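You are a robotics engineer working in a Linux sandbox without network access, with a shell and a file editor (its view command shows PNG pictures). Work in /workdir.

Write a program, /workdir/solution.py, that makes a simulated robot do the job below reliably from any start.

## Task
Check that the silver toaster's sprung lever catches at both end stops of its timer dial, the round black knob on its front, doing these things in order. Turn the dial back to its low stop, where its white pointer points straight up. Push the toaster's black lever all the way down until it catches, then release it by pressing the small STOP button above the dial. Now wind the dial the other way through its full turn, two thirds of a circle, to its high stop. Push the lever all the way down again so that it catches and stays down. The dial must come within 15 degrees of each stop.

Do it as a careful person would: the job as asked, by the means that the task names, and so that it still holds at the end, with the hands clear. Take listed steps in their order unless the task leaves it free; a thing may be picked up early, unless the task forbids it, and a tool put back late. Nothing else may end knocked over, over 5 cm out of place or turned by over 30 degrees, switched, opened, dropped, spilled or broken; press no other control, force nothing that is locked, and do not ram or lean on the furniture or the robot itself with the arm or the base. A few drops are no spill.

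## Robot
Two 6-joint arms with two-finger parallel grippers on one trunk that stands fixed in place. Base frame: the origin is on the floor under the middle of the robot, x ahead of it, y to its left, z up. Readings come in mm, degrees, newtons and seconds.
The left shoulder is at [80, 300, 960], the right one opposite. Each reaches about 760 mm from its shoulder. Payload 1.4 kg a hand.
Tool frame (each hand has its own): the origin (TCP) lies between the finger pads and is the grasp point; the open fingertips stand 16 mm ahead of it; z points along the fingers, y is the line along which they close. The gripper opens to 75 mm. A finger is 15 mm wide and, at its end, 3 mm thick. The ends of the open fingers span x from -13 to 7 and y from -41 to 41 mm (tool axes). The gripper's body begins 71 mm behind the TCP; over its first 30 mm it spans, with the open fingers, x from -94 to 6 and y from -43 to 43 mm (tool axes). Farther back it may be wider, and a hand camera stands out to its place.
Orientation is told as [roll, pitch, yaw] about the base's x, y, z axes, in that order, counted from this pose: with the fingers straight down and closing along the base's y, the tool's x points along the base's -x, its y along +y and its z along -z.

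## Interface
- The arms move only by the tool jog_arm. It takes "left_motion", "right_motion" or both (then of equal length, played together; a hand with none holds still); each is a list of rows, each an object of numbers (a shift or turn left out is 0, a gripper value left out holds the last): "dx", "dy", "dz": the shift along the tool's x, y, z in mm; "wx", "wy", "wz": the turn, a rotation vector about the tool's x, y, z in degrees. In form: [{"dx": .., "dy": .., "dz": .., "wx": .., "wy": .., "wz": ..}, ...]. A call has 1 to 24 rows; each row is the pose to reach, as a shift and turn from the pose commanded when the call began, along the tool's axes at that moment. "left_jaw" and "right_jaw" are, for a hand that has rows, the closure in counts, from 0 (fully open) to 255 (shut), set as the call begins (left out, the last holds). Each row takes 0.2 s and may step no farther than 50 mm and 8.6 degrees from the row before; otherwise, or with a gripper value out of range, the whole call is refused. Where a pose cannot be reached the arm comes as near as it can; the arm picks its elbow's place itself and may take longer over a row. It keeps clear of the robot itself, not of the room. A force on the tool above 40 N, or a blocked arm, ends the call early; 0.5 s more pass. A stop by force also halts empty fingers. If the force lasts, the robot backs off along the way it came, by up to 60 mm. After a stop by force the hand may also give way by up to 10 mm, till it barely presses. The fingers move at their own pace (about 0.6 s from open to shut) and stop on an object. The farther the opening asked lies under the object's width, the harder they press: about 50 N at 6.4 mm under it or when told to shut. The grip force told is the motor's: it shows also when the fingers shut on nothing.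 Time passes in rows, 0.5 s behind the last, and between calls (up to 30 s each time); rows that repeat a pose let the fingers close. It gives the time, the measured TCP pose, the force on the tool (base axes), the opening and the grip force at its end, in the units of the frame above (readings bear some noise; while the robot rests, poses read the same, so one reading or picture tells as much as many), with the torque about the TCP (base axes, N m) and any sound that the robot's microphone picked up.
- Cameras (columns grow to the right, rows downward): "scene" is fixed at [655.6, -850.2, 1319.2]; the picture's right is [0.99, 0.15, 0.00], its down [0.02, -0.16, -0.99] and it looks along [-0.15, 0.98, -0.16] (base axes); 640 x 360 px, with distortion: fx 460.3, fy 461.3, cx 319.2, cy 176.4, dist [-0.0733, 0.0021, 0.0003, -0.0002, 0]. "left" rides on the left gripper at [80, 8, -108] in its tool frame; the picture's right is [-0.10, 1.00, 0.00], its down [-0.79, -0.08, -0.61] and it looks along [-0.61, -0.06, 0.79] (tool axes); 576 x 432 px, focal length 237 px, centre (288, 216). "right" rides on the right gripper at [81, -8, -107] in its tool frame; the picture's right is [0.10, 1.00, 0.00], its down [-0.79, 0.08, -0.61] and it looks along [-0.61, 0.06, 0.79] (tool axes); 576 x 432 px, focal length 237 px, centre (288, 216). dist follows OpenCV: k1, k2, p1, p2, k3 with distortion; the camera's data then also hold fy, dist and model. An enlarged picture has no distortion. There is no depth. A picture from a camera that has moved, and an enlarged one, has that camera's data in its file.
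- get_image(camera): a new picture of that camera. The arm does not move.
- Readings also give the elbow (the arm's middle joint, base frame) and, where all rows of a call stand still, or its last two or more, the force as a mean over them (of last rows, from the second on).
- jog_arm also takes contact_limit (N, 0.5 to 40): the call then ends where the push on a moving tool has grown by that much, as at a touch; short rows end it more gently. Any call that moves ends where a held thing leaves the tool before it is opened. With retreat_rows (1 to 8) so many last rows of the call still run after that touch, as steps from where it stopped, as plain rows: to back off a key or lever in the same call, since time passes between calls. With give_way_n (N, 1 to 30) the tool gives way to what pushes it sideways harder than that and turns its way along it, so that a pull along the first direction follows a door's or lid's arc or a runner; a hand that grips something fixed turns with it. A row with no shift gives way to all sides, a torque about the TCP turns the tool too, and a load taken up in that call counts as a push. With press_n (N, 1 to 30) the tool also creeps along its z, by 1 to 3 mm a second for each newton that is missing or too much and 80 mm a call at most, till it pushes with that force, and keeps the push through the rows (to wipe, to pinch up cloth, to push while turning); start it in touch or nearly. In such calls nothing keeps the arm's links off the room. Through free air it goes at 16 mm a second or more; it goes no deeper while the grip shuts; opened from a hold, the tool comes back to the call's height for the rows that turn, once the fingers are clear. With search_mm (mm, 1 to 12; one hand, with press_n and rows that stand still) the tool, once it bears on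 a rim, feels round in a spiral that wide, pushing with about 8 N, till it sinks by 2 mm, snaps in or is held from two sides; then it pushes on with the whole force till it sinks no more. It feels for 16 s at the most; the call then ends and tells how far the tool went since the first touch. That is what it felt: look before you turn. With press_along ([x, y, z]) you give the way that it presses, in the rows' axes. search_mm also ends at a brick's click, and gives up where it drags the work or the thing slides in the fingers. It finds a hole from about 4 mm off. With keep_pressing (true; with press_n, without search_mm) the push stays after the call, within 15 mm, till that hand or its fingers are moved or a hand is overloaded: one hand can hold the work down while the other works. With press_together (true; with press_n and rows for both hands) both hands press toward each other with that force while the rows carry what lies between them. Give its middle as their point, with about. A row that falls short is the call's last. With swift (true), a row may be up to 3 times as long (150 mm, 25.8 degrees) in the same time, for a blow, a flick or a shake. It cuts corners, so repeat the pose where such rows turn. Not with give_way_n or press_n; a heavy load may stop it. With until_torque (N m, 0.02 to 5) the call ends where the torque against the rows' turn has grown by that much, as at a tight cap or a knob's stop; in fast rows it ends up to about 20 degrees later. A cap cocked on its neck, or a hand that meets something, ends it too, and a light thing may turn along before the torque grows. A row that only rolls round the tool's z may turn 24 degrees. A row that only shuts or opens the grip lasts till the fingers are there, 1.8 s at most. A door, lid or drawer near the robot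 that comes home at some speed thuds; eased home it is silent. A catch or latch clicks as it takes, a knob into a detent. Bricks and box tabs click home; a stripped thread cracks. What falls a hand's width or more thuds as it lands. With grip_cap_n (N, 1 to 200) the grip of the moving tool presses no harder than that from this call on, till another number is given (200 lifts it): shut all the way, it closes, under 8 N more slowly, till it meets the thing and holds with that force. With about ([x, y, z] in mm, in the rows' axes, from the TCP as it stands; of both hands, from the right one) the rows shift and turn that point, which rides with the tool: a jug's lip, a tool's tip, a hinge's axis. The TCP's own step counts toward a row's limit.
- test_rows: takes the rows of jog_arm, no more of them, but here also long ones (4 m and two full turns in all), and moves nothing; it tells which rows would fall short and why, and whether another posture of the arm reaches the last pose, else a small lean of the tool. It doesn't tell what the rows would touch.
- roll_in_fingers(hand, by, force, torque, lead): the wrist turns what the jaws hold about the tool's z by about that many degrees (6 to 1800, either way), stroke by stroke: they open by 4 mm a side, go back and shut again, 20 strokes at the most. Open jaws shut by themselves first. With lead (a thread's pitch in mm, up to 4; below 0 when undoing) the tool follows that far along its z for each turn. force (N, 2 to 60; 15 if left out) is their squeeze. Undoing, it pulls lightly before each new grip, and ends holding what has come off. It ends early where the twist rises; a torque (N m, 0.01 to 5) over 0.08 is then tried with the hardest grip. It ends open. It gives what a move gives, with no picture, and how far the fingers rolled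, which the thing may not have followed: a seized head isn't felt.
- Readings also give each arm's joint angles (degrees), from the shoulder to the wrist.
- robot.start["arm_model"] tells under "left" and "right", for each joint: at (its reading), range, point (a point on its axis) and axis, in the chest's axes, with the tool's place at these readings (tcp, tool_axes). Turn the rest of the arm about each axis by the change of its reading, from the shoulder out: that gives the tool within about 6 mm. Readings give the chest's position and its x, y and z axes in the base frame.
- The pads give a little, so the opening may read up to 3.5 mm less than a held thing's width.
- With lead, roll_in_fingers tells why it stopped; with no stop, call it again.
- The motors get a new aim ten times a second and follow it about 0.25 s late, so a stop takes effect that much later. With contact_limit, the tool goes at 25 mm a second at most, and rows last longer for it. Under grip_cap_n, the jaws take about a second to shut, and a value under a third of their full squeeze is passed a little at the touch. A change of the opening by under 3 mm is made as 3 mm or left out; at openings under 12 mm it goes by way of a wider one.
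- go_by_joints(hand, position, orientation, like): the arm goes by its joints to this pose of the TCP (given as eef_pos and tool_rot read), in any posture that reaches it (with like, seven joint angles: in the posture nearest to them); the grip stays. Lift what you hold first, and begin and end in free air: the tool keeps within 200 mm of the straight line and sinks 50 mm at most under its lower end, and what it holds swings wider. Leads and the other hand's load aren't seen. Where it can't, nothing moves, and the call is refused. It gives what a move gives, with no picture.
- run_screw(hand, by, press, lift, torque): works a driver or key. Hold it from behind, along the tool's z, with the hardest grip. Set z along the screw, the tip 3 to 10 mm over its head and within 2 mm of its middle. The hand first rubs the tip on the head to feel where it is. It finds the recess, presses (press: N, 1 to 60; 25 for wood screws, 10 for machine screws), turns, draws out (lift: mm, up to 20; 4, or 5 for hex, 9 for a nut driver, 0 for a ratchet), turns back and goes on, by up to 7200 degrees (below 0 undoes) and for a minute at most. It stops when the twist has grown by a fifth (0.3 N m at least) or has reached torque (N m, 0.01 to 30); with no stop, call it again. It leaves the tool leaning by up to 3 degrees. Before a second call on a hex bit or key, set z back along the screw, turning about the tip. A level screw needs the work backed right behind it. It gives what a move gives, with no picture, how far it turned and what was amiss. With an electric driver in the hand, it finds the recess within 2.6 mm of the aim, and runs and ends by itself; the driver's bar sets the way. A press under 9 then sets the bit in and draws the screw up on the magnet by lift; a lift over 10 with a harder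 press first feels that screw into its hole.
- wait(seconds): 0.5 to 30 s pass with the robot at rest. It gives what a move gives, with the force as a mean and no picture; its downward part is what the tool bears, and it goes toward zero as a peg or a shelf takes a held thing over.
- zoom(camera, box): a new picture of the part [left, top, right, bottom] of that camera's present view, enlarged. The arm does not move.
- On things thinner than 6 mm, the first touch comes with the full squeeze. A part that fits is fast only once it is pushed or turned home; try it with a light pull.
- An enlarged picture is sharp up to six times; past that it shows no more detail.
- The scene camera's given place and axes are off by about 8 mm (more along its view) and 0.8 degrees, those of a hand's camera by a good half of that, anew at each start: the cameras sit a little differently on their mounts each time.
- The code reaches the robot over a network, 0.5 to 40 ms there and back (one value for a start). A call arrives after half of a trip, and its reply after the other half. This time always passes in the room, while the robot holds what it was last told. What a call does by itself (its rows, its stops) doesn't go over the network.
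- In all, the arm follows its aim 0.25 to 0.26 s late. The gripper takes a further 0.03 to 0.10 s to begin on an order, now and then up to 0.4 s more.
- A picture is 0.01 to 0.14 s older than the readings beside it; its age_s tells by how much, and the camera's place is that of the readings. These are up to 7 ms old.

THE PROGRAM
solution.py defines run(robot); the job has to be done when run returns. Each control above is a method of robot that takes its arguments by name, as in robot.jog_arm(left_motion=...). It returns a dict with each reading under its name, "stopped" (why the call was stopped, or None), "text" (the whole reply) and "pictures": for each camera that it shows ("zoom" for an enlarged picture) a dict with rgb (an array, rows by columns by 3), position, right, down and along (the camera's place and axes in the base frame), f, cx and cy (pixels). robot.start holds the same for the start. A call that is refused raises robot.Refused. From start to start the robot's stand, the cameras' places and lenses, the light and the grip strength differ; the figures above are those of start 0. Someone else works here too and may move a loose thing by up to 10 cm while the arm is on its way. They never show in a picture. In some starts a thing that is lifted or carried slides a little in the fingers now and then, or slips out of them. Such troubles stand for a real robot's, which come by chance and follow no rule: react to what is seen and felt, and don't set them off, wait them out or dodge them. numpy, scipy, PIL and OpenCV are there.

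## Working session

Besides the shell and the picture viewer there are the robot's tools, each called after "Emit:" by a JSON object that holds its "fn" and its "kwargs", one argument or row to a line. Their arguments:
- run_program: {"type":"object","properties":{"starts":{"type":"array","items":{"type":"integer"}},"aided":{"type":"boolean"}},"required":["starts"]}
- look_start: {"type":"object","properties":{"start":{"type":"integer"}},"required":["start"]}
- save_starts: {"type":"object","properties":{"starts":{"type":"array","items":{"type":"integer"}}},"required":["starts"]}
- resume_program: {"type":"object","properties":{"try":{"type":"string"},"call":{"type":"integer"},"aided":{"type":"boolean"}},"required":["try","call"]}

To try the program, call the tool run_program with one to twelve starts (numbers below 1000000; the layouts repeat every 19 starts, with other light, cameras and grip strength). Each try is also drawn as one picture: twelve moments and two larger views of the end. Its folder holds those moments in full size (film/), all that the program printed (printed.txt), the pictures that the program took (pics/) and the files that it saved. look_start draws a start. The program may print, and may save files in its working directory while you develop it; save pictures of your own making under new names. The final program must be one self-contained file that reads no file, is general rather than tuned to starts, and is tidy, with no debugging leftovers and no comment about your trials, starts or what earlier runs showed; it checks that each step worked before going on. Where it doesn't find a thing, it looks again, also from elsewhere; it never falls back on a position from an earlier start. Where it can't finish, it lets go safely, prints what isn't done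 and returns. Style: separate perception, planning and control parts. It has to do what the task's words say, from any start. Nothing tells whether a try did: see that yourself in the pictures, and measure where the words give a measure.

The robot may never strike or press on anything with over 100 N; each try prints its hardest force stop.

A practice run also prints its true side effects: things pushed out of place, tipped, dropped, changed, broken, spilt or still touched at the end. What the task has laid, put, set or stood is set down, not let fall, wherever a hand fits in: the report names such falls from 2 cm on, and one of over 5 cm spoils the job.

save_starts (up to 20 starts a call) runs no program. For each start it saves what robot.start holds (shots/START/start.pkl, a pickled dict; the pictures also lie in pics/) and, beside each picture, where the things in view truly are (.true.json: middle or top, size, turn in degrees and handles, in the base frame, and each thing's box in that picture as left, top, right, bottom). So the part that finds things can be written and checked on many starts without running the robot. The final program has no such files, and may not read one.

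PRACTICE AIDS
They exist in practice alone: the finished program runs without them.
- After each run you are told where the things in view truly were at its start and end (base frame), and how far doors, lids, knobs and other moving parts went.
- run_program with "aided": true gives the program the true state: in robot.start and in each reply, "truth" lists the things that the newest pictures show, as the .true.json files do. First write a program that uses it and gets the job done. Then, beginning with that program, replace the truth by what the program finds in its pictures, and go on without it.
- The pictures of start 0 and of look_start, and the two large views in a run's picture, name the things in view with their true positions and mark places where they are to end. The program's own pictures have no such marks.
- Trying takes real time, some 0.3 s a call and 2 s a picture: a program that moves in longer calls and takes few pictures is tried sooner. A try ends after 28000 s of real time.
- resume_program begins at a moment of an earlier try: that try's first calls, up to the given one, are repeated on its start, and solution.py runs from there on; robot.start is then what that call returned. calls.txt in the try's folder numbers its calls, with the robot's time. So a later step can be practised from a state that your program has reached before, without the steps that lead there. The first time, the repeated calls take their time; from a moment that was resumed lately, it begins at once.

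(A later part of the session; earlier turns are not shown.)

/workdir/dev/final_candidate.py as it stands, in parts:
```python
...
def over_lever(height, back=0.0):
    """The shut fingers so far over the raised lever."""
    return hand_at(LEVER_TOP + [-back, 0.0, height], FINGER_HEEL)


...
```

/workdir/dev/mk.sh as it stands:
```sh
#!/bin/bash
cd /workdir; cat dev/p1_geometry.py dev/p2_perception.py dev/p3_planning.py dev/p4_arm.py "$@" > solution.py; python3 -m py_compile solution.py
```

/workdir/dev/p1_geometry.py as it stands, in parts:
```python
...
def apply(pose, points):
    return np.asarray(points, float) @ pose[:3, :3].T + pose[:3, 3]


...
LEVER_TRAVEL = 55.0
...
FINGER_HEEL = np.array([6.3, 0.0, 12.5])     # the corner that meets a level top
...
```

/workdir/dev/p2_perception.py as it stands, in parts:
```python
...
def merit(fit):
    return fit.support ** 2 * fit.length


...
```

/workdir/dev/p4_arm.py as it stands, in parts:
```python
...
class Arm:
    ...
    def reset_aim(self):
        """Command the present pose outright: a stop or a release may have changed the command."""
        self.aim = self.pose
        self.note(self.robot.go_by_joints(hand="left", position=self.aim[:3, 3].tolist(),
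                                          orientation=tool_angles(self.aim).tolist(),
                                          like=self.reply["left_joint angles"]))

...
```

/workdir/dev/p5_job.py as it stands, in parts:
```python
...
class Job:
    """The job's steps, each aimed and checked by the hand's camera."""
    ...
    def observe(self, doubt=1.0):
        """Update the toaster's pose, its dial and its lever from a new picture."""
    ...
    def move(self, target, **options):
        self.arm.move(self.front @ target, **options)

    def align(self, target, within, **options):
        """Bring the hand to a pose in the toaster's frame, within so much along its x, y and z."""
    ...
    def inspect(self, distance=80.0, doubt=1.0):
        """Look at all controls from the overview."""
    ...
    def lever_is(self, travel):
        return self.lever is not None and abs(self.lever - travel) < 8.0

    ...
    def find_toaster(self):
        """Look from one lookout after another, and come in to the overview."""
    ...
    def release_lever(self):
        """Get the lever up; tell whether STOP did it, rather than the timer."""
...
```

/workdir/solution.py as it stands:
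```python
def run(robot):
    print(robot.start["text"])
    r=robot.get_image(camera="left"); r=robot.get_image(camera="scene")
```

```bash
cd /workdir && sed -i 's/return fit.support \*\* 2 \* fit.length/return fit.support ** 4 * fit.length/' dev/p2_perception.py && grep -A1 "def merit" dev/p2_perception.py && timeout 570 python3 dev/replay.py runs/007_* runs/008_* runs/009_* runs/010_* runs/012_*
```

```text
def merit(fit):
    return fit.support ** 4 * fit.length
find_toaster:inspect       n=60 support min 0.86 med 0.89 length min 276 err med 0.3 max 2.1
latch_and_leave:inspect    n=21 support min 0.76 med 0.90 length min 256 err med 0.4 max 1.6
latch_lever                n=44 support min 0.76 med 0.91 length min 232 err med 0.2 max 2.1
latch_lever:align          n=102 support min 0.90 med 0.96 length min 381 err med 0.1 max 0.4
press_stop:align           n=54 support min 0.73 med 0.89 length min 240 err med 0.3 max 2.8
press_stop:inspect         n=21 support min 0.86 med 0.90 length min 423 err med 0.2 max 0.3
rehearse                   n=228 support min 0.67 med 0.92 length min 90 err med 0.2 max 3.0
stroke:align               n=177 support min 0.78 med 0.91 length min 109 err med 0.2 max 1.3
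turn_dial:inspect          n=63 support min 0.82 med 0.89 length min 402 err med 0.2 max 0.5
('007_start1', 13, 'rehearse', 0.92, 276, 0.1, '100.4', None, 'None', None)
('007_start1', 15, 'rehearse', 0.96, 418, 0.3, '100.4', None, '0.0', 0.0)
('007_start1', 17, 'rehearse', 0.92, 450, 0.0, '100.4', None, '0.0', 0.0)
('007_start1', 19, 'stroke:align', 0.96, 525, 0.1, '99.3', None, '0.0', 0.0)
('007_start1', 21, 'stroke:align', 0.92, 525, 0.0, '99.7', None, '0.0', 0.0)
('007_start1', 23, 'stroke:align', 0.94, 526, 0.1, '99.6', None, '0.0', 0.0)
('007_start1', 33, 'latch_lever:align', 0.94, 457, 0.1, '0.4', None, '0.0', 0.0)
('007_start1', 35, 'latch_lever:align', 0.97, 454, 0.2, '0.7', None, '0.0', 0.0)
('007_start1', 37, 'latch_lever:align', 0.99, 426, 0.1, '0.7', None, '0.0', 0.0)
('007_start1', 40, 'latch_lever', 0.92, 261, 0.2, '0.7', None, '55.0', 55.0)
('007_start1', 55, 'rehearse', 0.89, 438, 0.1, '-0.8', None, '0.0', 0.0)
('007_start1', 57, 'rehearse', 0.94, 390, 0.1, '-0.5', None, '0.0', 0.0)
('007_start1', 59, 'rehearse', 0.99, 259, 0.1, '-0.3', None, 'None', None)
('007_start1', 61, 'stroke:align', 0.89, 238, 0.9, '-0.8', None, 'None', None)
('007_start1', 63, 'stroke:align', 0.95, 159, 0.5, '-0.8', None, 'None', None)
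('007_start1', 74, 'rehearse', 0.98, 453, 0.1, '84.8', None, '0.0', 0.0)
('007_start1', 78, 'rehearse', 0.84, 118, 2.2, '88.5', None, 'None', None)
('007_start1', 80, 'rehearse', 1.0, 147, 0.2, '85.2', None, 'None', None)
('007_start1', 82, 'stroke:align', 1.0, 142, 0.1, '85.7', None, 'None', None)
('007_start1', 84, 'stroke:align', 1.0, 162, 0.3, '85.7', None, 'None', None)
('007_start1', 86, 'stroke:align', 1.0, 156, 0.7, '86.4', None, 'None', None)
('007_start1', 88, 'stroke:align', 1.0, 144, 0.2, '85.7', None, 'None', None)
('007_start1', 90, 'stroke:align', 0.87, 145, 0.3, '85.8', None, 'None', None)
('007_start1', 106, 'rehearse', 0.98, 454, 0.1, '85.1', None, '0.0', 0.0)
('007_start1', 110, 'rehearse', 0.88, 111, 0.8, '88.9', None, 'None', None)
('007_start1', 112, 'rehearse', 1.0, 147, 0.2, '85.3', None, 'None', None)
('007_start1', 114, 'stroke:align', 0.89, 166, 0.3, '85.5', None, 'None', None)
('007_start1', 116, 'stroke:align', 0.99, 124, 0.4, '86.0', None, 'None', None)
('007_start1', 127, 'latch_lever:align', 0.93, 426, 0.2, '240.5', None, '0.0', 0.0)
('007_start1', 129, 'latch_lever:align', 0.95, 421, 0.2, '37.9', None, '0.0', 0.0)
('007_start1', 131, 'latch_lever:align', 0.96, 400, 0.1, '37.9', None, '0.0', 0.0)
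('007_start1', 134, 'latch_lever', 0.92, 246, 0.2, '37.9', None, '55.0', 55.0)
('007_start3', 15, 'rehearse', 0.93, 406, 0.2, '100.2', None, '0.0', 0.0)
('007_start3', 17, 'rehearse', 0.86, 423, 0.2, '100.2', None, '0.0', 0.0)
('007_start3', 19, 'stroke:align', 0.92, 504, 0.1, '98.3', None, '0.0', 0.0)
('007_start3', 21, 'stroke:align', 0.87, 493, 0.1, '99.0', None, '0.0', 0.0)
('007_start3', 23, 'stroke:align', 0.88, 504, 0.1, '99.0', None, '0.0', 0.0)
('007_start3', 33, 'latch_lever:align', 0.93, 454, 0.2, '-0.3', None, '0.0', 0.0)
('007_start3', 35, 'latch_lever:align', 0.96, 435, 0.1, '-0.3', None, '0.0', 0.0)
('007_start3', 38, 'latch_lever', 0.86, 253, 0.3, '-0.3', None, '55.0', 55.0)
('007_start3', 53, 'rehearse', 0.86, 417, 0.2, '-2.6', None, '0.0', 0.0)
('007_start3', 55, 'rehearse', 0.89, 390, 0.2, '0.3', None, '0.0', 0.0)
('007_start3', 59, 'stroke:align', 0.97, 232, 0.3, '-0.5', None, 'None', None)
('007_start3', 61, 'stroke:align', 0.9, 243, 0.6, '-1.1', None, 'None', None)
('007_start3', 63, 'stroke:align', 0.91, 193, 0.5, '0.8', None, 'None', None)
('007_start3', 65, 'stroke:align', 0.9, 205, 1.2, '0.8', None, 'None', None)
('007_start3', 67, 'stroke:align', 0.93, 211, 0.5, '-1.1', None, 'None', None)
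('007_start3', 69, 'stroke:align', 0.91, 192, 0.6, '-1.1', None, 'None', None)
('007_start3', 80, 'rehearse', 0.91, 423, 0.2, '84.4', None, '0.0', 0.0)
('007_start3', 84, 'rehearse', 0.88, 108, 1.0, '85.6', None, 'None', None)
('007_start3', 86, 'rehearse', 0.98, 177, 1.0, '84.9', None, 'None', None)
('007_start3', 88, 'stroke:align', 0.93, 183, 0.3, '86.0', None, 'None', None)
('007_start3', 90, 'stroke:align', 0.88, 208, 0.1, '86.5', None, 'None', None)
('007_start3', 92, 'stroke:align', 0.94, 174, 0.2, '85.0', None, 'None', None)
('007_start3', 94, 'stroke:align', 0.94, 172, 0.1, '85.7', None, '0.0', None)
('007_start3', 96, 'stroke:align', 0.93, 175, 0.1, '86.1', None, '0.0', None)
('007_start3', 107, 'latch_lever:align', 0.96, 438, 0.1, '240.6', None, '0.0', 0.0)
('007_start3', 109, 'latch_lever:align', 0.96, 412, 0.2, '240.6', None, '0.0', 0.0)
('007_start3', 111, 'latch_lever:align', 0.95, 424, 0.2, '240.6', None, '0.0', 0.0)
('007_start3', 113, 'latch_lever:align', 0.97, 408, 0.2, '240.6', None, '0.0', 0.0)
('007_start3', 115, 'latch_lever:align', 0.97, 414, 0.1, '240.6', None, '0.0', 0.0)
('007_start3', 117, 'latch_lever:align', 0.97, 426, 0.1, '240.6', None, '0.0', 0.0)
('007_start3', 120, 'latch_lever', 0.88, 394, 2.0, '240.6', None, '55.0', 54.5)
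('007_start4', 13, 'rehearse', 0.96, 276, 0.1, '100.2', None, 'None', None)
('007_start4', 15, 'rehearse', 0.92, 399, 0.2, '100.2', None, '0.0', 0.0)
('007_start4', 17, 'rehearse', 0.88, 406, 0.4, '98.2', None, '0.0', 0.0)
('007_start4', 19, 'stroke:align', 0.91, 502, 0.1, '99.6', None, '0.0', 0.0)
('007_start4', 21, 'stroke:align', 0.87, 489, 0.2, '99.7', None, '0.0', 0.0)
('007_start4', 23, 'stroke:align', 0.89, 505, 0.2, '99.5', None, '0.0', 0.0)
('007_start4', 25, 'stroke:align', 0.89, 504, 0.0, '99.3', None, '0.0', 0.0)
('007_start4', 35, 'latch_lever:align', 0.95, 450, 0.2, '-0.2', None, '0.0', 0.0)
('007_start4', 37, 'latch_lever:align', 0.97, 411, 0.1, '-0.2', None, '-0.5', -0.5)
('007_start4', 40, 'latch_lever', 0.9, 244, 0.3, '-0.2', None, '55.0', 55.0)
('007_start4', 55, 'rehearse', 0.87, 438, 0.5, '-1.5', None, '0.0', 0.0)
('007_start4', 61, 'stroke:align', 0.92, 216, 0.5, '-0.3', None, 'None', None)
('007_start4', 63, 'stroke:align', 0.94, 201, 0.1, '-0.4', None, 'None', None)
('007_start4', 65, 'stroke:align', 0.89, 199, 0.3, '-1.4', None, 'None', None)
('007_start4', 76, 'rehearse', 0.91, 412, 0.3, '82.9', None, '0.0', 0.0)
('007_start4', 80, 'rehearse', 0.82, 109, 2.4, '83.7', None, 'None', None)
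('007_start4', 82, 'rehearse', 1.0, 180, 0.5, '83.2', None, 'None', None)
('007_start4', 84, 'stroke:align', 0.94, 124, 0.3, '83.4', None, 'None', None)
('007_start4', 86, 'stroke:align', 0.93, 154, 0.1, '84.1', None, 'None', None)
('007_start4', 88, 'stroke:align', 0.94, 163, 0.1, '83.5', None, 'None', None)
('007_start4', 90, 'stroke:align', 0.91, 148, 0.6, '84.0', None, 'None', None)
('007_start4', 101, 'latch_lever:align', 0.96, 438, 0.1, '240.2', None, '0.0', 0.0)
('007_start4', 103, 'latch_lever:align', 0.97, 432, 0.1, '240.2', None, '0.0', 0.0)
('007_start4', 105, 'latch_lever:align', 0.97, 408, 0.2, '240.2', None, '0.0', 0.0)
('007_start4', 108, 'latch_lever', 0.94, 258, 0.1, '240.2', None, '55.0', 55.0)
('007_start5', 15, 'rehearse', 0.95, 411, 0.3, '100.3', None, '-0.5', -0.5)
('007_start5', 17, 'rehearse', 0.91, 432, 0.2, '100.3', None, '0.0', 0.0)
('007_start5', 19, 'stroke:align', 0.93, 505, 0.1, '99.3', None, '0.0', 0.0)
('007_start5', 21, 'stroke:align', 0.9, 493, 0.1, '98.9', None, '0.0', 0.0)
('007_start5', 23, 'stroke:align', 0.9, 514, 0.1, '99.2', None, '0.0', 0.0)
('007_start5', 33, 'latch_lever:align', 0.9, 448, 0.1, '-0.5', None, '0.0', 0.0)
('007_start5', 35, 'latch_lever:align', 0.96, 409, 0.1, '-0.5', None, '0.0', 0.0)
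('007_start5', 37, 'latch_lever:align', 0.93, 414, 0.1, '0.6', None, '0.0', 0.0)
('007_start5', 39, 'latch_lever:align', 0.94, 429, 0.3, '0.6', None, '0.0', 0.0)
('007_start5', 42, 'latch_lever', 0.96, 280, 0.2, '0.6', None, '55.0', 55.0)
('007_start5', 57, 'rehearse', 0.89, 414, 0.1, '-2.0', None, '0.0', 0.0)
('007_start5', 59, 'rehearse', 0.94, 385, 0.4, '0.2', None, '-0.5', -0.5)
('007_start5', 63, 'stroke:align', 0.9, 219, 0.2, '-0.6', None, 'None', None)
('007_start5', 65, 'stroke:align', 0.9, 210, 0.1, '-0.8', None, 'None', None)
('007_start5', 67, 'stroke:align', 0.89, 193, 0.3, '-1.1', None, 'None', None)
('007_start5', 78, 'rehearse', 0.92, 414, 0.2, '84.8', None, '0.0', 0.0)
('007_start5', 82, 'rehearse', 0.9, 123, 3.0, '89.2', None, 'None', None)
('007_start5', 84, 'rehearse', 1.0, 198, 0.4, '86.2', None, 'None', None)
('007_start5', 86, 'stroke:align', 0.99, 202, 0.8, '86.5', None, 'None', None)
('007_start5', 88, 'stroke:align', 1.0, 156, 0.7, '86.4', None, '0.0', None)
('007_start5', 99, 'latch_lever:align', 0.94, 432, 0.1, '241.0', None, '0.0', 0.0)
('007_start5', 101, 'latch_lever:align', 0.95, 420, 0.1, '241.0', None, '0.0', 0.0)
('007_start5', 104, 'latch_lever', 0.87, 391, 2.1, '241.0', None, '55.0', 54.5)
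('007_start6', 13, 'rehearse', 0.91, 256, 0.1, '100.1', None, 'None', None)
('007_start6', 15, 'rehearse', 0.91, 397, 0.2, '100.1', None, '0.0', 0.0)
('007_start6', 17, 'rehearse', 0.92, 430, 0.2, '97.6', None, '0.0', 0.0)
('007_start6', 19, 'stroke:align', 0.95, 507, 0.1, '99.3', None, '0.0', 0.0)
('007_start6', 21, 'stroke:align', 0.88, 505, 0.1, '100.2', None, '-0.5', -0.5)
('007_start6', 23, 'stroke:align', 0.88, 496, 0.1, '100.1', None, '-0.5', -0.5)
('007_start6', 25, 'stroke:align', 0.89, 504, 0.0, '100.7', None, '-0.5', -0.5)
('007_start6', 27, 'stroke:align', 0.92, 517, 0.1, '99.8', None, '0.0', 0.0)
('007_start6', 29, 'stroke:align', 0.9, 481, 0.1, '100.3', None, '-0.5', -0.5)
('007_start6', 39, 'latch_lever:align', 0.94, 447, 0.1, '0.7', None, '0.0', 0.0)
('007_start6', 41, 'latch_lever:align', 0.95, 436, 0.1, '0.7', None, '0.0', 0.0)
('007_start6', 43, 'latch_lever:align', 0.99, 399, 0.1, '0.7', None, '0.0', 0.0)
('007_start6', 46, 'latch_lever', 0.95, 367, 1.1, '0.7', None, '55.0', 55.0)
('007_start6', 61, 'rehearse', 0.89, 445, 0.2, '-0.1', None, '0.0', 0.0)
('007_start6', 63, 'rehearse', 0.93, 378, 0.3, '-0.3', None, '0.0', 0.0)
('007_start6', 67, 'stroke:align', 0.88, 199, 0.1, '-1.0', None, 'None', None)
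('007_start6', 69, 'stroke:align', 0.9, 210, 0.1, '-0.7', None, 'None', None)
('007_start6', 71, 'stroke:align', 0.87, 217, 0.2, '-1.5', None, 'None', None)
('007_start6', 73, 'stroke:align', 0.87, 174, 0.2, '0.4', None, 'None', None)
('007_start6', 75, 'stroke:align', 0.94, 165, 1.1, '-3.0', None, 'None', None)
('007_start6', 86, 'rehearse', 0.94, 426, 0.1, '84.2', None, '0.0', 0.0)
('007_start6', 90, 'rehearse', 0.85, 118, 0.7, '87.1', None, 'None', None)
('007_start6', 92, 'rehearse', 0.97, 142, 0.4, '83.7', None, 'None', None)
('007_start6', 94, 'stroke:align', 0.97, 147, 0.4, '85.7', None, 'None', None)
('007_start6', 96, 'stroke:align', 0.99, 151, 0.1, '85.9', None, 'None', None)
('007_start6', 98, 'stroke:align', 0.96, 156, 0.3, '85.7', None, 'None', None)
('007_start6', 100, 'stroke:align', 0.98, 129, 0.4, '84.6', None, '-0.5', None)
('007_start6', 102, 'stroke:align', 0.98, 129, 0.5, '84.6', None, '0.0', None)
('007_start6', 113, 'latch_lever:align', 0.93, 415, 0.1, '240.2', None, '0.0', 0.0)
('007_start6', 115, 'latch_lever:align', 0.93, 429, 0.1, '240.2', None, '0.0', 0.0)
('007_start6', 117, 'latch_lever:align', 0.99, 399, 0.1, '240.2', None, '0.0', 0.0)
('007_start6', 119, 'latch_lever:align', 0.97, 394, 0.2, '240.2', None, '0.0', 0.0)
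('007_start6', 122, 'latch_lever', 0.94, 370, 1.6, '240.2', None, '55.0', 55.0)
('007_start7', 15, 'rehearse', 0.95, 396, 0.3, '96.6', None, '0.0', 0.0)
('007_start7', 17, 'rehearse', 0.89, 390, 0.3, '96.6', None, '0.0', 0.0)
('007_start7', 19, 'stroke:align', 0.93, 505, 0.2, '99.2', None, '0.0', 0.0)
('007_start7', 21, 'stroke:align', 0.91, 501, 0.2, '99.3', None, '0.0', 0.0)
('007_start7', 23, 'stroke:align', 0.9, 504, 0.2, '99.6', None, '0.0', 0.0)
('007_start7', 33, 'latch_lever:align', 0.93, 448, 0.3, '-0.1', None, '0.0', 0.0)
('007_start7', 35, 'latch_lever:align', 0.97, 435, 0.1, '-0.1', None, '0.0', 0.0)
('007_start7', 38, 'latch_lever', 0.9, 262, 0.2, '-0.1', None, '55.0', 55.0)
('007_start7', 52, 'rehearse', 0.86, 388, 0.6, '-0.4', None, '0.0', 0.0)
('007_start7', 58, 'stroke:align', 0.93, 223, 0.9, '-1.0', None, 'None', None)
('007_start7', 60, 'stroke:align', 0.9, 175, 0.7, '-1.0', None, 'None', None)
('007_start7', 71, 'rehearse', 0.91, 364, 0.4, '80.9', None, '0.0', 0.0)
('007_start7', 75, 'rehearse', 0.87, 115, 0.5, '87.0', None, 'None', None)
('007_start7', 77, 'rehearse', 0.94, 199, 0.1, '85.9', None, 'None', None)
('007_start7', 79, 'stroke:align', 1.0, 175, 0.6, '85.6', None, 'None', None)
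('007_start7', 81, 'stroke:align', 1.0, 175, 0.7, '85.4', None, 'None', None)
('007_start7', 83, 'stroke:align', 0.98, 180, 0.2, '84.3', None, 'None', None)
('007_start7', 85, 'stroke:align', 0.97, 135, 1.3, '84.9', None, '-0.5', None)
('007_start7', 87, 'stroke:align', 0.99, 127, 0.6, '84.8', None, '-0.5', None)
('007_start7', 98, 'latch_lever:align', 0.93, 427, 0.1, '239.9', None, '0.0', 0.0)
('007_start7', 100, 'latch_lever:align', 0.96, 415, 0.1, '239.9', None, '0.0', 0.0)
('007_start7', 102, 'latch_lever:align', 0.97, 420, 0.1, '239.9', None, '0.0', 0.0)
('007_start7', 105, 'latch_lever', 0.91, 253, 0.1, '239.9', None, '55.0', 55.0)
('008_start10', 13, 'rehearse', 0.95, 273, 0.1, '99.3', None, 'None', None)
('008_start10', 15, 'rehearse', 0.96, 415, 0.3, '99.3', None, '0.0', 0.0)
('008_start10', 17, 'rehearse', 0.92, 436, 0.4, '99.3', None, '0.0', 0.0)
('008_start10', 19, 'stroke:align', 0.93, 517, 0.2, '99.3', None, '0.0', 0.0)
('008_start10', 21, 'stroke:align', 0.9, 516, 0.2, '99.3', None, '0.0', 0.0)
('008_start10', 23, 'stroke:align', 0.92, 522, 0.3, '99.3', None, '0.0', 0.0)
('008_start10', 25, 'stroke:align', 0.89, 501, 0.1, '99.3', None, '0.0', 0.0)
('008_start10', 35, 'latch_lever:align', 0.93, 459, 0.1, '-0.1', None, '0.0', 0.0)
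('008_start10', 37, 'latch_lever:align', 0.93, 456, 0.1, '-0.1', None, '0.0', 0.0)
('008_start10', 39, 'latch_lever:align', 0.97, 435, 0.1, '-0.1', None, '0.0', 0.0)
('008_start10', 42, 'latch_lever', 0.88, 262, 0.3, '-0.1', None, '55.0', 55.0)
('008_start10', 55, 'rehearse', 0.89, 459, 0.5, '0.1', None, '0.0', 0.0)
('008_start10', 57, 'rehearse', 0.94, 384, 0.1, '0.1', None, '0.0', 0.0)
('008_start10', 61, 'stroke:align', 0.9, 247, 0.2, '-1.0', None, 'None', None)
< truncated lines 193-310 >
...one', None)
('009_start1234', 69, 'rehearse', 0.93, 393, 0.4, '84.6', None, '0.0', 0.0)
('009_start1234', 73, 'rehearse', 0.91, 124, 1.2, '85.6', None, 'None', None)
('009_start1234', 75, 'rehearse', 1.0, 180, 0.1, '85.6', None, 'None', None)
('009_start1234', 77, 'stroke:align', 0.92, 144, 0.1, '85.6', None, 'None', None)
('009_start1234', 79, 'stroke:align', 0.86, 142, 0.3, '85.6', None, 'None', None)
('009_start1234', 90, 'latch_lever:align', 0.96, 441, 0.1, '240.6', None, '0.0', 0.0)
('009_start1234', 92, 'latch_lever:align', 0.98, 432, 0.1, '240.6', None, '0.0', 0.0)
('009_start1234', 95, 'latch_lever', 0.94, 259, 0.1, '240.6', None, '55.0', 55.0)
('009_start14', 15, 'rehearse', 0.95, 399, 0.2, '100.5', None, '0.0', -0.5)
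('009_start14', 17, 'rehearse', 0.89, 403, 0.4, '100.5', None, '0.0', 0.0)
('009_start14', 19, 'stroke:align', 0.92, 492, 0.1, '100.5', None, '0.0', 0.0)
('009_start14', 21, 'stroke:align', 0.89, 501, 0.1, '100.5', None, '0.0', 0.0)
('009_start14', 31, 'latch_lever:align', 0.93, 447, 0.2, '0.2', None, '0.0', 0.0)
('009_start14', 33, 'latch_lever:align', 0.97, 429, 0.0, '0.2', None, '0.0', 0.0)
('009_start14', 36, 'latch_lever', 0.91, 258, 0.2, '0.2', None, '55.0', 55.0)
('009_start14', 49, 'rehearse', 0.87, 397, 0.6, '0.2', None, '0.0', 0.0)
('009_start14', 55, 'stroke:align', 0.86, 228, 0.1, '-0.1', None, 'None', None)
('009_start14', 57, 'stroke:align', 0.99, 165, 0.1, '-0.1', None, 'None', None)
('009_start14', 68, 'rehearse', 0.93, 384, 0.5, '86.3', None, '0.0', 0.0)
('009_start14', 72, 'rehearse', 0.96, 129, 1.9, '87.3', None, 'None', None)
('009_start14', 74, 'rehearse', 1.0, 183, 0.3, '87.3', None, 'None', None)
('009_start14', 76, 'stroke:align', 1.0, 181, 0.3, '87.3', None, 'None', None)
('009_start14', 78, 'stroke:align', 0.88, 138, 0.5, '87.3', None, 'None', None)
('009_start14', 89, 'latch_lever:align', 0.94, 423, 0.1, '240.3', None, '0.0', 0.0)
('009_start14', 91, 'latch_lever:align', 0.93, 406, 0.2, '240.3', None, '0.0', 0.0)
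('009_start14', 94, 'latch_lever', 0.94, 258, 0.1, '240.3', None, '55.0', 55.0)
('009_start15', 15, 'rehearse', 0.91, 390, 0.3, '100.2', None, '0.0', 0.0)
('009_start15', 17, 'rehearse', 0.89, 415, 0.4, '100.2', None, '0.0', 0.0)
('009_start15', 19, 'stroke:align', 0.85, 460, 0.2, '100.2', None, '0.0', 0.0)
('009_start15', 21, 'stroke:align', 0.8, 459, 0.2, '100.2', None, '0.0', 0.0)
('009_start15', 31, 'latch_lever:align', 0.95, 445, 0.2, '0.6', None, '0.0', 0.0)
('009_start15', 33, 'latch_lever:align', 0.95, 418, 0.3, '0.6', None, '0.0', 0.0)
('009_start15', 36, 'latch_lever', 0.87, 250, 0.3, '0.6', None, '55.0', 55.0)
('009_start15', 50, 'rehearse', 0.88, 420, 0.6, '0.6', None, '0.0', 0.0)
('009_start15', 56, 'stroke:align', 0.9, 237, 0.2, '-0.1', None, 'None', None)
('009_start15', 58, 'stroke:align', 0.85, 186, 0.1, '-0.1', None, 'None', None)
('009_start15', 69, 'rehearse', 0.9, 394, 0.2, '84.0', None, '0.0', 0.0)
('009_start15', 73, 'rehearse', 0.67, 90, 2.5, '85.3', None, 'None', None)
('009_start15', 75, 'rehearse', 0.97, 168, 0.3, '85.3', None, 'None', None)
('009_start15', 77, 'stroke:align', 0.89, 168, 0.3, '85.3', None, 'None', None)
('009_start15', 79, 'stroke:align', 0.78, 130, 0.1, '85.3', None, 'None', None)
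('009_start15', 90, 'latch_lever:align', 0.93, 420, 0.2, '237.9', None, '0.0', 0.0)
('009_start15', 92, 'latch_lever:align', 0.95, 414, 0.1, '237.9', None, '0.0', 0.0)
('009_start15', 95, 'latch_lever', 0.86, 385, 0.1, '237.9', None, '55.0', 55.0)
('009_start16', 13, 'rehearse', 0.94, 279, 0.2, '99.0', None, 'None', None)
('009_start16', 15, 'rehearse', 0.89, 387, 0.2, '99.0', None, '0.0', 0.0)
('009_start16', 17, 'rehearse', 0.92, 429, 0.2, '99.0', None, '0.0', 0.0)
('009_start16', 19, 'stroke:align', 0.91, 496, 0.1, '99.0', None, '0.0', 0.0)
('009_start16', 21, 'stroke:align', 0.86, 489, 0.1, '99.0', None, '0.0', 0.0)
('009_start16', 31, 'latch_lever:align', 0.92, 457, 0.3, '0.5', None, '0.0', 0.0)
('009_start16', 33, 'latch_lever:align', 0.96, 430, 0.1, '0.5', None, '0.0', 0.0)
('009_start16', 36, 'latch_lever', 0.91, 414, 0.2, '0.5', None, '55.0', 55.0)
('009_start16', 50, 'rehearse', 0.89, 445, 0.2, '0.6', None, '0.0', 0.0)
('009_start16', 52, 'rehearse', 0.86, 376, 0.2, '0.6', None, '0.0', 0.0)
('009_start16', 56, 'stroke:align', 0.9, 232, 0.2, '0.1', None, 'None', None)
('009_start16', 58, 'stroke:align', 0.91, 148, 0.4, '0.1', None, 'None', None)
('009_start16', 69, 'rehearse', 0.91, 415, 0.2, '83.7', None, '0.0', 0.0)
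('009_start16', 73, 'rehearse', 0.81, 94, 1.6, '84.6', None, 'None', None)
('009_start16', 75, 'rehearse', 0.99, 168, 0.7, '84.6', None, 'None', None)
('009_start16', 77, 'stroke:align', 0.9, 138, 0.3, '84.6', None, 'None', None)
('009_start16', 79, 'stroke:align', 0.8, 124, 0.4, '84.6', None, 'None', None)
('009_start16', 90, 'latch_lever:align', 0.95, 435, 0.2, '240.2', None, '0.0', 0.0)
('009_start16', 92, 'latch_lever:align', 0.96, 421, 0.2, '240.2', None, '0.0', 0.0)
('009_start16', 95, 'latch_lever', 0.9, 406, 0.2, '240.2', None, '55.0', 55.0)
('009_start17', 13, 'rehearse', 0.97, 273, 0.2, '98.7', None, 'None', None)
('009_start17', 15, 'rehearse', 0.92, 393, 0.2, '98.7', None, '0.0', 0.0)
('009_start17', 17, 'rehearse', 0.9, 420, 0.1, '98.7', None, '0.0', 0.0)
('009_start17', 19, 'stroke:align', 0.92, 490, 0.1, '98.7', None, '0.0', 0.0)
('009_start17', 21, 'stroke:align', 0.88, 489, 0.2, '98.7', None, '0.0', 0.0)
('009_start17', 31, 'latch_lever:align', 0.91, 454, 0.3, '0.1', None, '0.0', 0.0)
('009_start17', 33, 'latch_lever:align', 0.96, 436, 0.1, '0.1', None, '0.0', 0.0)
('009_start17', 36, 'latch_lever', 0.85, 259, 0.3, '0.1', None, '55.0', 55.0)
('009_start17', 50, 'rehearse', 0.89, 442, 0.1, '-0.2', None, '0.0', 0.0)
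('009_start17', 52, 'rehearse', 0.9, 393, 0.0, '-0.2', None, '0.0', 0.0)
('009_start17', 56, 'stroke:align', 0.9, 222, 0.2, '0.0', None, 'None', None)
('009_start17', 58, 'stroke:align', 0.91, 159, 0.3, '0.0', None, 'None', None)
('009_start17', 69, 'rehearse', 0.94, 436, 0.2, '83.3', None, '0.0', 0.0)
('009_start17', 73, 'rehearse', 0.91, 115, 1.0, '84.5', None, 'None', None)
('009_start17', 75, 'rehearse', 0.96, 163, 0.3, '84.5', None, 'None', None)
('009_start17', 77, 'stroke:align', 1.0, 145, 0.2, '84.5', None, 'None', None)
('009_start17', 79, 'stroke:align', 0.85, 130, 0.5, '84.5', None, 'None', None)
('009_start17', 90, 'latch_lever:align', 0.92, 421, 0.2, '240.9', None, '0.0', 0.0)
('009_start17', 92, 'latch_lever:align', 0.96, 426, 0.1, '240.9', None, '0.0', 0.0)
('009_start17', 95, 'latch_lever', 0.87, 241, 0.2, '240.9', None, '55.0', 55.0)
('009_start18', 15, 'rehearse', 0.93, 397, 0.2, '100.0', None, '0.0', 0.0)
('009_start18', 17, 'rehearse', 0.87, 391, 0.2, '100.0', None, '0.0', 0.0)
('009_start18', 19, 'stroke:align', 0.91, 493, 0.1, '100.0', None, '0.0', 0.0)
('009_start18', 21, 'stroke:align', 0.89, 498, 0.1, '100.0', None, '0.0', 0.0)
('009_start18', 31, 'latch_lever:align', 0.94, 444, 0.1, '0.1', None, '0.0', 0.0)
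('009_start18', 33, 'latch_lever:align', 0.96, 421, 0.1, '0.1', None, '0.0', 0.0)
('009_start18', 36, 'latch_lever', 0.9, 262, 0.1, '0.1', None, '55.0', 55.0)
('009_start18', 54, 'rehearse', 0.87, 390, 0.3, '0.1', None, '0.0', 0.0)
('009_start18', 60, 'stroke:align', 0.91, 210, 0.1, '0.2', None, 'None', None)
('009_start18', 62, 'stroke:align', 0.84, 192, 0.4, '0.2', None, 'None', None)
('009_start18', 73, 'rehearse', 0.94, 382, 0.3, '84.2', None, '0.0', 0.0)
('009_start18', 77, 'rehearse', 0.92, 118, 1.1, '85.2', None, 'None', None)
('009_start18', 79, 'rehearse', 0.96, 195, 0.5, '85.2', None, 'None', None)
('009_start18', 81, 'stroke:align', 0.94, 186, 0.1, '85.2', None, 'None', None)
('009_start18', 83, 'stroke:align', 0.93, 139, 0.8, '85.2', None, 'None', None)
('009_start18', 94, 'latch_lever:align', 0.93, 421, 0.2, '240.6', None, '0.0', 0.0)
('009_start18', 96, 'latch_lever:align', 0.98, 414, 0.2, '240.6', None, '0.0', 0.0)
('009_start18', 99, 'latch_lever', 0.93, 256, 0.1, '240.6', None, '55.0', 55.0)
('010_start10', 13, 'rehearse', 0.95, 274, 0.1, '99.0', None, 'None', None)
('010_start10', 15, 'rehearse', 0.92, 397, 0.3, '99.0', None, '0.0', 0.0)
('010_start10', 17, 'rehearse', 0.9, 424, 0.3, '99.0', None, '0.0', 0.0)
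('010_start10', 19, 'stroke:align', 0.92, 514, 0.2, '99.0', None, '0.0', 0.0)
('010_start10', 21, 'stroke:align', 0.9, 513, 0.2, '99.0', None, '0.0', 0.0)
('010_start10', 23, 'stroke:align', 0.89, 499, 0.3, '99.0', None, '0.0', 0.0)
('010_start10', 39, 'rehearse', 1.0, 258, 0.1, '82.8', None, 'None', None)
('010_start10', 41, 'rehearse', 0.95, 403, 0.1, '82.8', None, '0.0', 0.0)
('010_start10', 43, 'rehearse', 0.92, 424, 0.4, '82.8', None, '0.0', 0.0)
('010_start10', 45, 'stroke:align', 0.92, 502, 0.1, '82.8', None, '0.0', 0.0)
('010_start10', 47, 'stroke:align', 0.9, 505, 0.1, '82.8', None, '0.0', 0.0)
('010_start10', 49, 'stroke:align', 0.91, 507, 0.1, '82.8', None, '0.0', 0.0)
('010_start10', 59, 'latch_lever:align', 0.92, 465, 0.1, '-0.2', None, '0.0', 0.0)
('010_start10', 61, 'latch_lever:align', 0.95, 435, 0.1, '-0.2', None, '0.0', 0.0)
('010_start10', 64, 'latch_lever', 0.85, 253, 0.2, '-0.2', None, '55.0', 55.0)
('010_start10', 93, 'rehearse', 0.87, 427, 0.5, '0.1', None, '0.0', 0.0)
('010_start10', 95, 'rehearse', 0.94, 378, 0.2, '0.1', None, '0.0', 0.0)
('010_start10', 99, 'stroke:align', 0.95, 216, 0.1, '-0.8', None, 'None', None)
('010_start10', 101, 'stroke:align', 0.88, 228, 0.1, '-0.8', None, 'None', None)
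('010_start10', 112, 'rehearse', 0.96, 447, 0.2, '83.6', None, '0.0', 0.0)
('010_start10', 116, 'rehearse', 0.9, 121, 0.8, '84.5', None, 'None', None)
('010_start10', 118, 'rehearse', 0.92, 171, 1.8, '84.5', None, 'None', None)
('010_start10', 120, 'stroke:align', 0.99, 165, 0.1, '84.5', None, 'None', None)
('010_start10', 122, 'stroke:align', 0.91, 178, 0.1, '84.5', None, 'None', None)
('010_start10', 139, 'rehearse', 0.94, 435, 0.1, '93.7', None, '0.0', 0.0)
('010_start10', 143, 'rehearse', 0.91, 118, 0.9, '95.1', None, 'None', None)
('010_start10', 145, 'rehearse', 0.94, 169, 1.2, '95.1', None, 'None', None)
('010_start10', 147, 'stroke:align', 0.98, 196, 0.3, '95.1', None, 'None', None)
('010_start10', 149, 'stroke:align', 1.0, 172, 0.2, '95.1', None, 'None', None)
('010_start10', 151, 'stroke:align', 1.0, 177, 0.2, '95.1', None, 'None', None)
('010_start10', 153, 'stroke:align', 0.99, 172, 0.3, '95.1', None, 'None', None)
('010_start10', 164, 'latch_lever:align', 0.94, 429, 0.1, '240.2', None, '0.0', 0.0)
('010_start10', 166, 'latch_lever:align', 0.96, 436, 0.1, '240.2', None, '0.0', 0.0)
('010_start10', 169, 'latch_lever', 0.97, 429, 0.2, '240.2', None, '0.0', 0.0)
('010_start10', 182, 'latch_lever:align', 0.93, 429, 0.1, '240.3', None, '0.0', 0.0)
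('010_start10', 184, 'latch_lever:align', 0.98, 427, 0.2, '240.3', None, '0.0', 0.0)
('010_start10', 187, 'latch_lever', 0.9, 250, 0.1, '240.3', None, '55.0', 55.0)
('010_start12', 15, 'rehearse', 0.92, 390, 0.2, '99.8', None, '0.0', 0.0)
('010_start12', 17, 'rehearse', 0.9, 429, 0.2, '99.8', None, '0.0', 0.0)
('010_start12', 19, 'stroke:align', 0.94, 510, 0.1, '99.8', None, '0.0', 0.0)
('010_start12', 21, 'stroke:align', 0.89, 499, 0.1, '99.8', None, '0.0', 0.0)
('010_start12', 23, 'stroke:align', 0.89, 495, 0.1, '99.8', None, '0.0', 0.0)
('010_start12', 41, 'rehearse', 0.91, 376, 0.1, '84.3', None, '0.0', 0.0)
('010_start12', 43, 'rehearse', 0.9, 415, 0.1, '84.3', None, '0.0', 0.0)
('010_start12', 45, 'stroke:align', 0.93, 492, 0.2, '84.3', None, '0.0', 0.0)
('010_start12', 47, 'stroke:align', 0.88, 501, 0.1, '84.3', None, '0.0', 0.0)
('010_start12', 57, 'latch_lever:align', 0.94, 472, 0.1, '-0.0', None, '0.0', 0.0)
('010_start12', 59, 'latch_lever:align', 0.97, 448, 0.1, '-0.0', None, '0.0', 0.0)
('010_start12', 62, 'latch_lever', 0.76, 235, 0.2, '-0.0', None, '55.0', 55.0)
('010_start12', 90, 'rehearse', 0.88, 415, 0.2, '-0.0', None, '0.0', 0.0)
('010_start12', 96, 'stroke:align', 0.92, 228, 0.1, '-1.2', None, 'None', None)
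('010_start12', 98, 'stroke:align', 0.91, 193, 0.2, '-1.2', None, 'None', None)
('010_start12', 109, 'rehearse', 0.92, 408, 0.1, '84.7', None, '0.0', 0.0)
('010_start12', 113, 'rehearse', 0.87, 121, 0.5, '85.3', None, 'None', None)
('010_start12', 115, 'rehearse', 0.97, 174, 1.0, '85.3', None, 'None', None)
('010_start12', 117, 'stroke:align', 0.97, 124, 0.9, '85.3', None, 'None', None)
('010_start12', 119, 'stroke:align', 0.97, 127, 0.3, '85.3', None, 'None', None)
('010_start12', 136, 'rehearse', 0.88, 408, 0.1, '94.9', None, '0.0', 0.0)
('010_start12', 138, 'rehearse', 0.96, 351, 0.2, '94.9', None, '-0.5', -0.5)
('010_start12', 140, 'rehearse', 0.88, 112, 2.1, '94.9', None, 'None', None)
('010_start12', 142, 'rehearse', 0.94, 169, 0.7, '94.9', None, 'None', None)
('010_start12', 144, 'stroke:align', 0.99, 183, 0.5, '94.9', None, 'None', None)
('010_start12', 146, 'stroke:align', 0.88, 126, 0.3, '94.9', None, 'None', None)
('010_start12', 157, 'latch_lever:align', 0.93, 433, 0.3, '240.3', None, '0.0', 0.0)
('010_start12', 159, 'latch_lever:align', 0.96, 432, 0.2, '240.3', None, '0.0', 0.0)
('010_start12', 162, 'latch_lever', 0.97, 433, 0.1, '240.3', None, '0.0', 0.0)
('010_start12', 175, 'latch_lever:align', 0.93, 430, 0.1, '240.3', None, '0.0', 0.0)
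('010_start12', 177, 'latch_lever:align', 0.96, 429, 0.1, '240.3', None, '0.0', 0.0)
('010_start12', 180, 'latch_lever', 0.86, 241, 0.3, '240.3', None, '55.0', 55.0)
('012_start3307', 13, 'rehearse', 0.95, 276, 0.0, '99.2', None, 'None', None)
('012_start3307', 15, 'rehearse', 0.94, 400, 0.3, '99.2', None, '0.0', 0.0)
('012_start3307', 17, 'rehearse', 0.91, 435, 0.1, '99.2', None, '0.0', 0.0)
('012_start3307', 19, 'stroke:align', 0.92, 499, 0.1, '99.2', None, '0.0', 0.0)
('012_start3307', 21, 'stroke:align', 0.89, 495, 0.1, '99.2', None, '0.0', 0.0)
('012_start3307', 31, 'latch_lever:align', 0.93, 444, 0.2, '-0.5', None, '0.0', 0.0)
('012_start3307', 33, 'latch_lever:align', 0.96, 408, 0.2, '-0.5', None, '0.0', 0.0)
('012_start3307', 36, 'latch_lever', 0.85, 241, 0.1, '-0.5', None, '55.0', 55.0)
('012_start3307', 50, 'rehearse', 0.84, 400, 0.2, '-0.4', None, '0.0', 0.0)
('012_start3307', 56, 'stroke:align', 0.89, 229, 0.1, '-0.9', None, 'None', None)
('012_start3307', 58, 'stroke:align', 0.94, 160, 0.1, '-0.9', None, 'None', None)
('012_start3307', 69, 'rehearse', 0.93, 448, 0.2, '86.2', None, '0.0', 0.0)
('012_start3307', 73, 'rehearse', 0.86, 106, 1.0, '86.9', None, 'None', None)
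('012_start3307', 75, 'rehearse', 0.95, 159, 0.4, '86.9', None, 'None', None)
('012_start3307', 77, 'stroke:align', 0.99, 141, 0.4, '86.9', None, 'None', None)
('012_start3307', 79, 'stroke:align', 0.86, 129, 0.5, '86.9', None, 'None', None)
('012_start3307', 90, 'latch_lever:align', 0.93, 426, 0.2, '240.4', None, '0.0', 0.0)
('012_start3307', 92, 'latch_lever:align', 0.96, 412, 0.2, '240.4', None, '0.0', 0.0)
('012_start3307', 95, 'latch_lever', 0.96, 261, 0.3, '240.4', None, '55.0', 55.0)
```

```bash
cd /workdir && cat > dev/spike.py <<'EOF'


# ---- development: how hard does the lever land?
def _run(robot):
    job=Job(robot); job.find_toaster()
    for slow in (False,True):
        for limit in (8,12,16,24,8,12,16,24):
            job.align(over_lever(14.0, back=30.0), within=(12.0, 12.0, 10.0))
            job.align(over_lever(10.0), within=(3.0, 6.0, 4.5))
            hit=False
            try:
                if slow:
                    job.move(over_lever(8.0 - LEVER_TRAVEL, back=2.0), step=8.0, free=False)
                    mid=apply(np.linalg.inv(job.front)@job.arm.pose,FINGER_HEEL)
                    job.move(over_lever(-12.0 - LEVER_TRAVEL, back=2.0), step=2.5, free=False, contact_limit=limit)
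                else:
                    mid=None; job.move(over_lever(-12.0 - LEVER_TRAVEL, back=2.0), step=8.0, free=False, contact_limit=limit)
            except Stopped as e: hit=str(e)[20:110]
            end=apply(np.linalg.inv(job.front)@job.arm.pose,FINGER_HEEL)
            job.move(over_lever(14.0, back=10.0), free=False); job.observe()
            print('slow',slow,'limit',limit,mid,end,'lever',job.lever,hit)
            if job.lever_is(55): job.release_lever()
            else: job.inspect()
            job.arm.reset_aim()
EOF
dev/mk.sh dev/p5_job.py dev/rec.py dev/spike.py
```

```text
(no output)
```

Emit:
{"fn": "resume_program", "kwargs": {
  "try": "011_start3307",
  "call": 0
}}

```text
refused: call: 1 to 115 in that try
```

```bash
cd /workdir; ls; ls dev; cat dev/mk.sh; wc -l dev/p*.py
```

```text
__pycache__
dev
pics
runs
shots
solution.py
start0
an43.py
cmp.py
cmp2.py
common.py
dims.pkl
exp1.py
final_candidate.py
fitdims.py
fitfinger.py
inject.py
jerr.py
kin.py
maskview.py
mk.sh
one.py
p1_geometry.py
p2_perception.py
p3_planning.py
p4_arm.py
p5_job.py
push.py
reach.py
rec.py
refit.py
replay.py
sheet.py
show.py
spike.py
t2.py
tips.py
tperc.py
vis.py
#!/bin/bash
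cd /workdir; cat dev/p1_geometry.py dev/p2_perception.py dev/p3_planning.py dev/p4_arm.py "$@" > solution.py; python3 -m py_compile solution.py
  125 dev/p1_geometry.py
  263 dev/p2_perception.py
   84 dev/p3_planning.py
  176 dev/p4_arm.py
  201 dev/p5_job.py
    9 dev/push.py
  858 total
```

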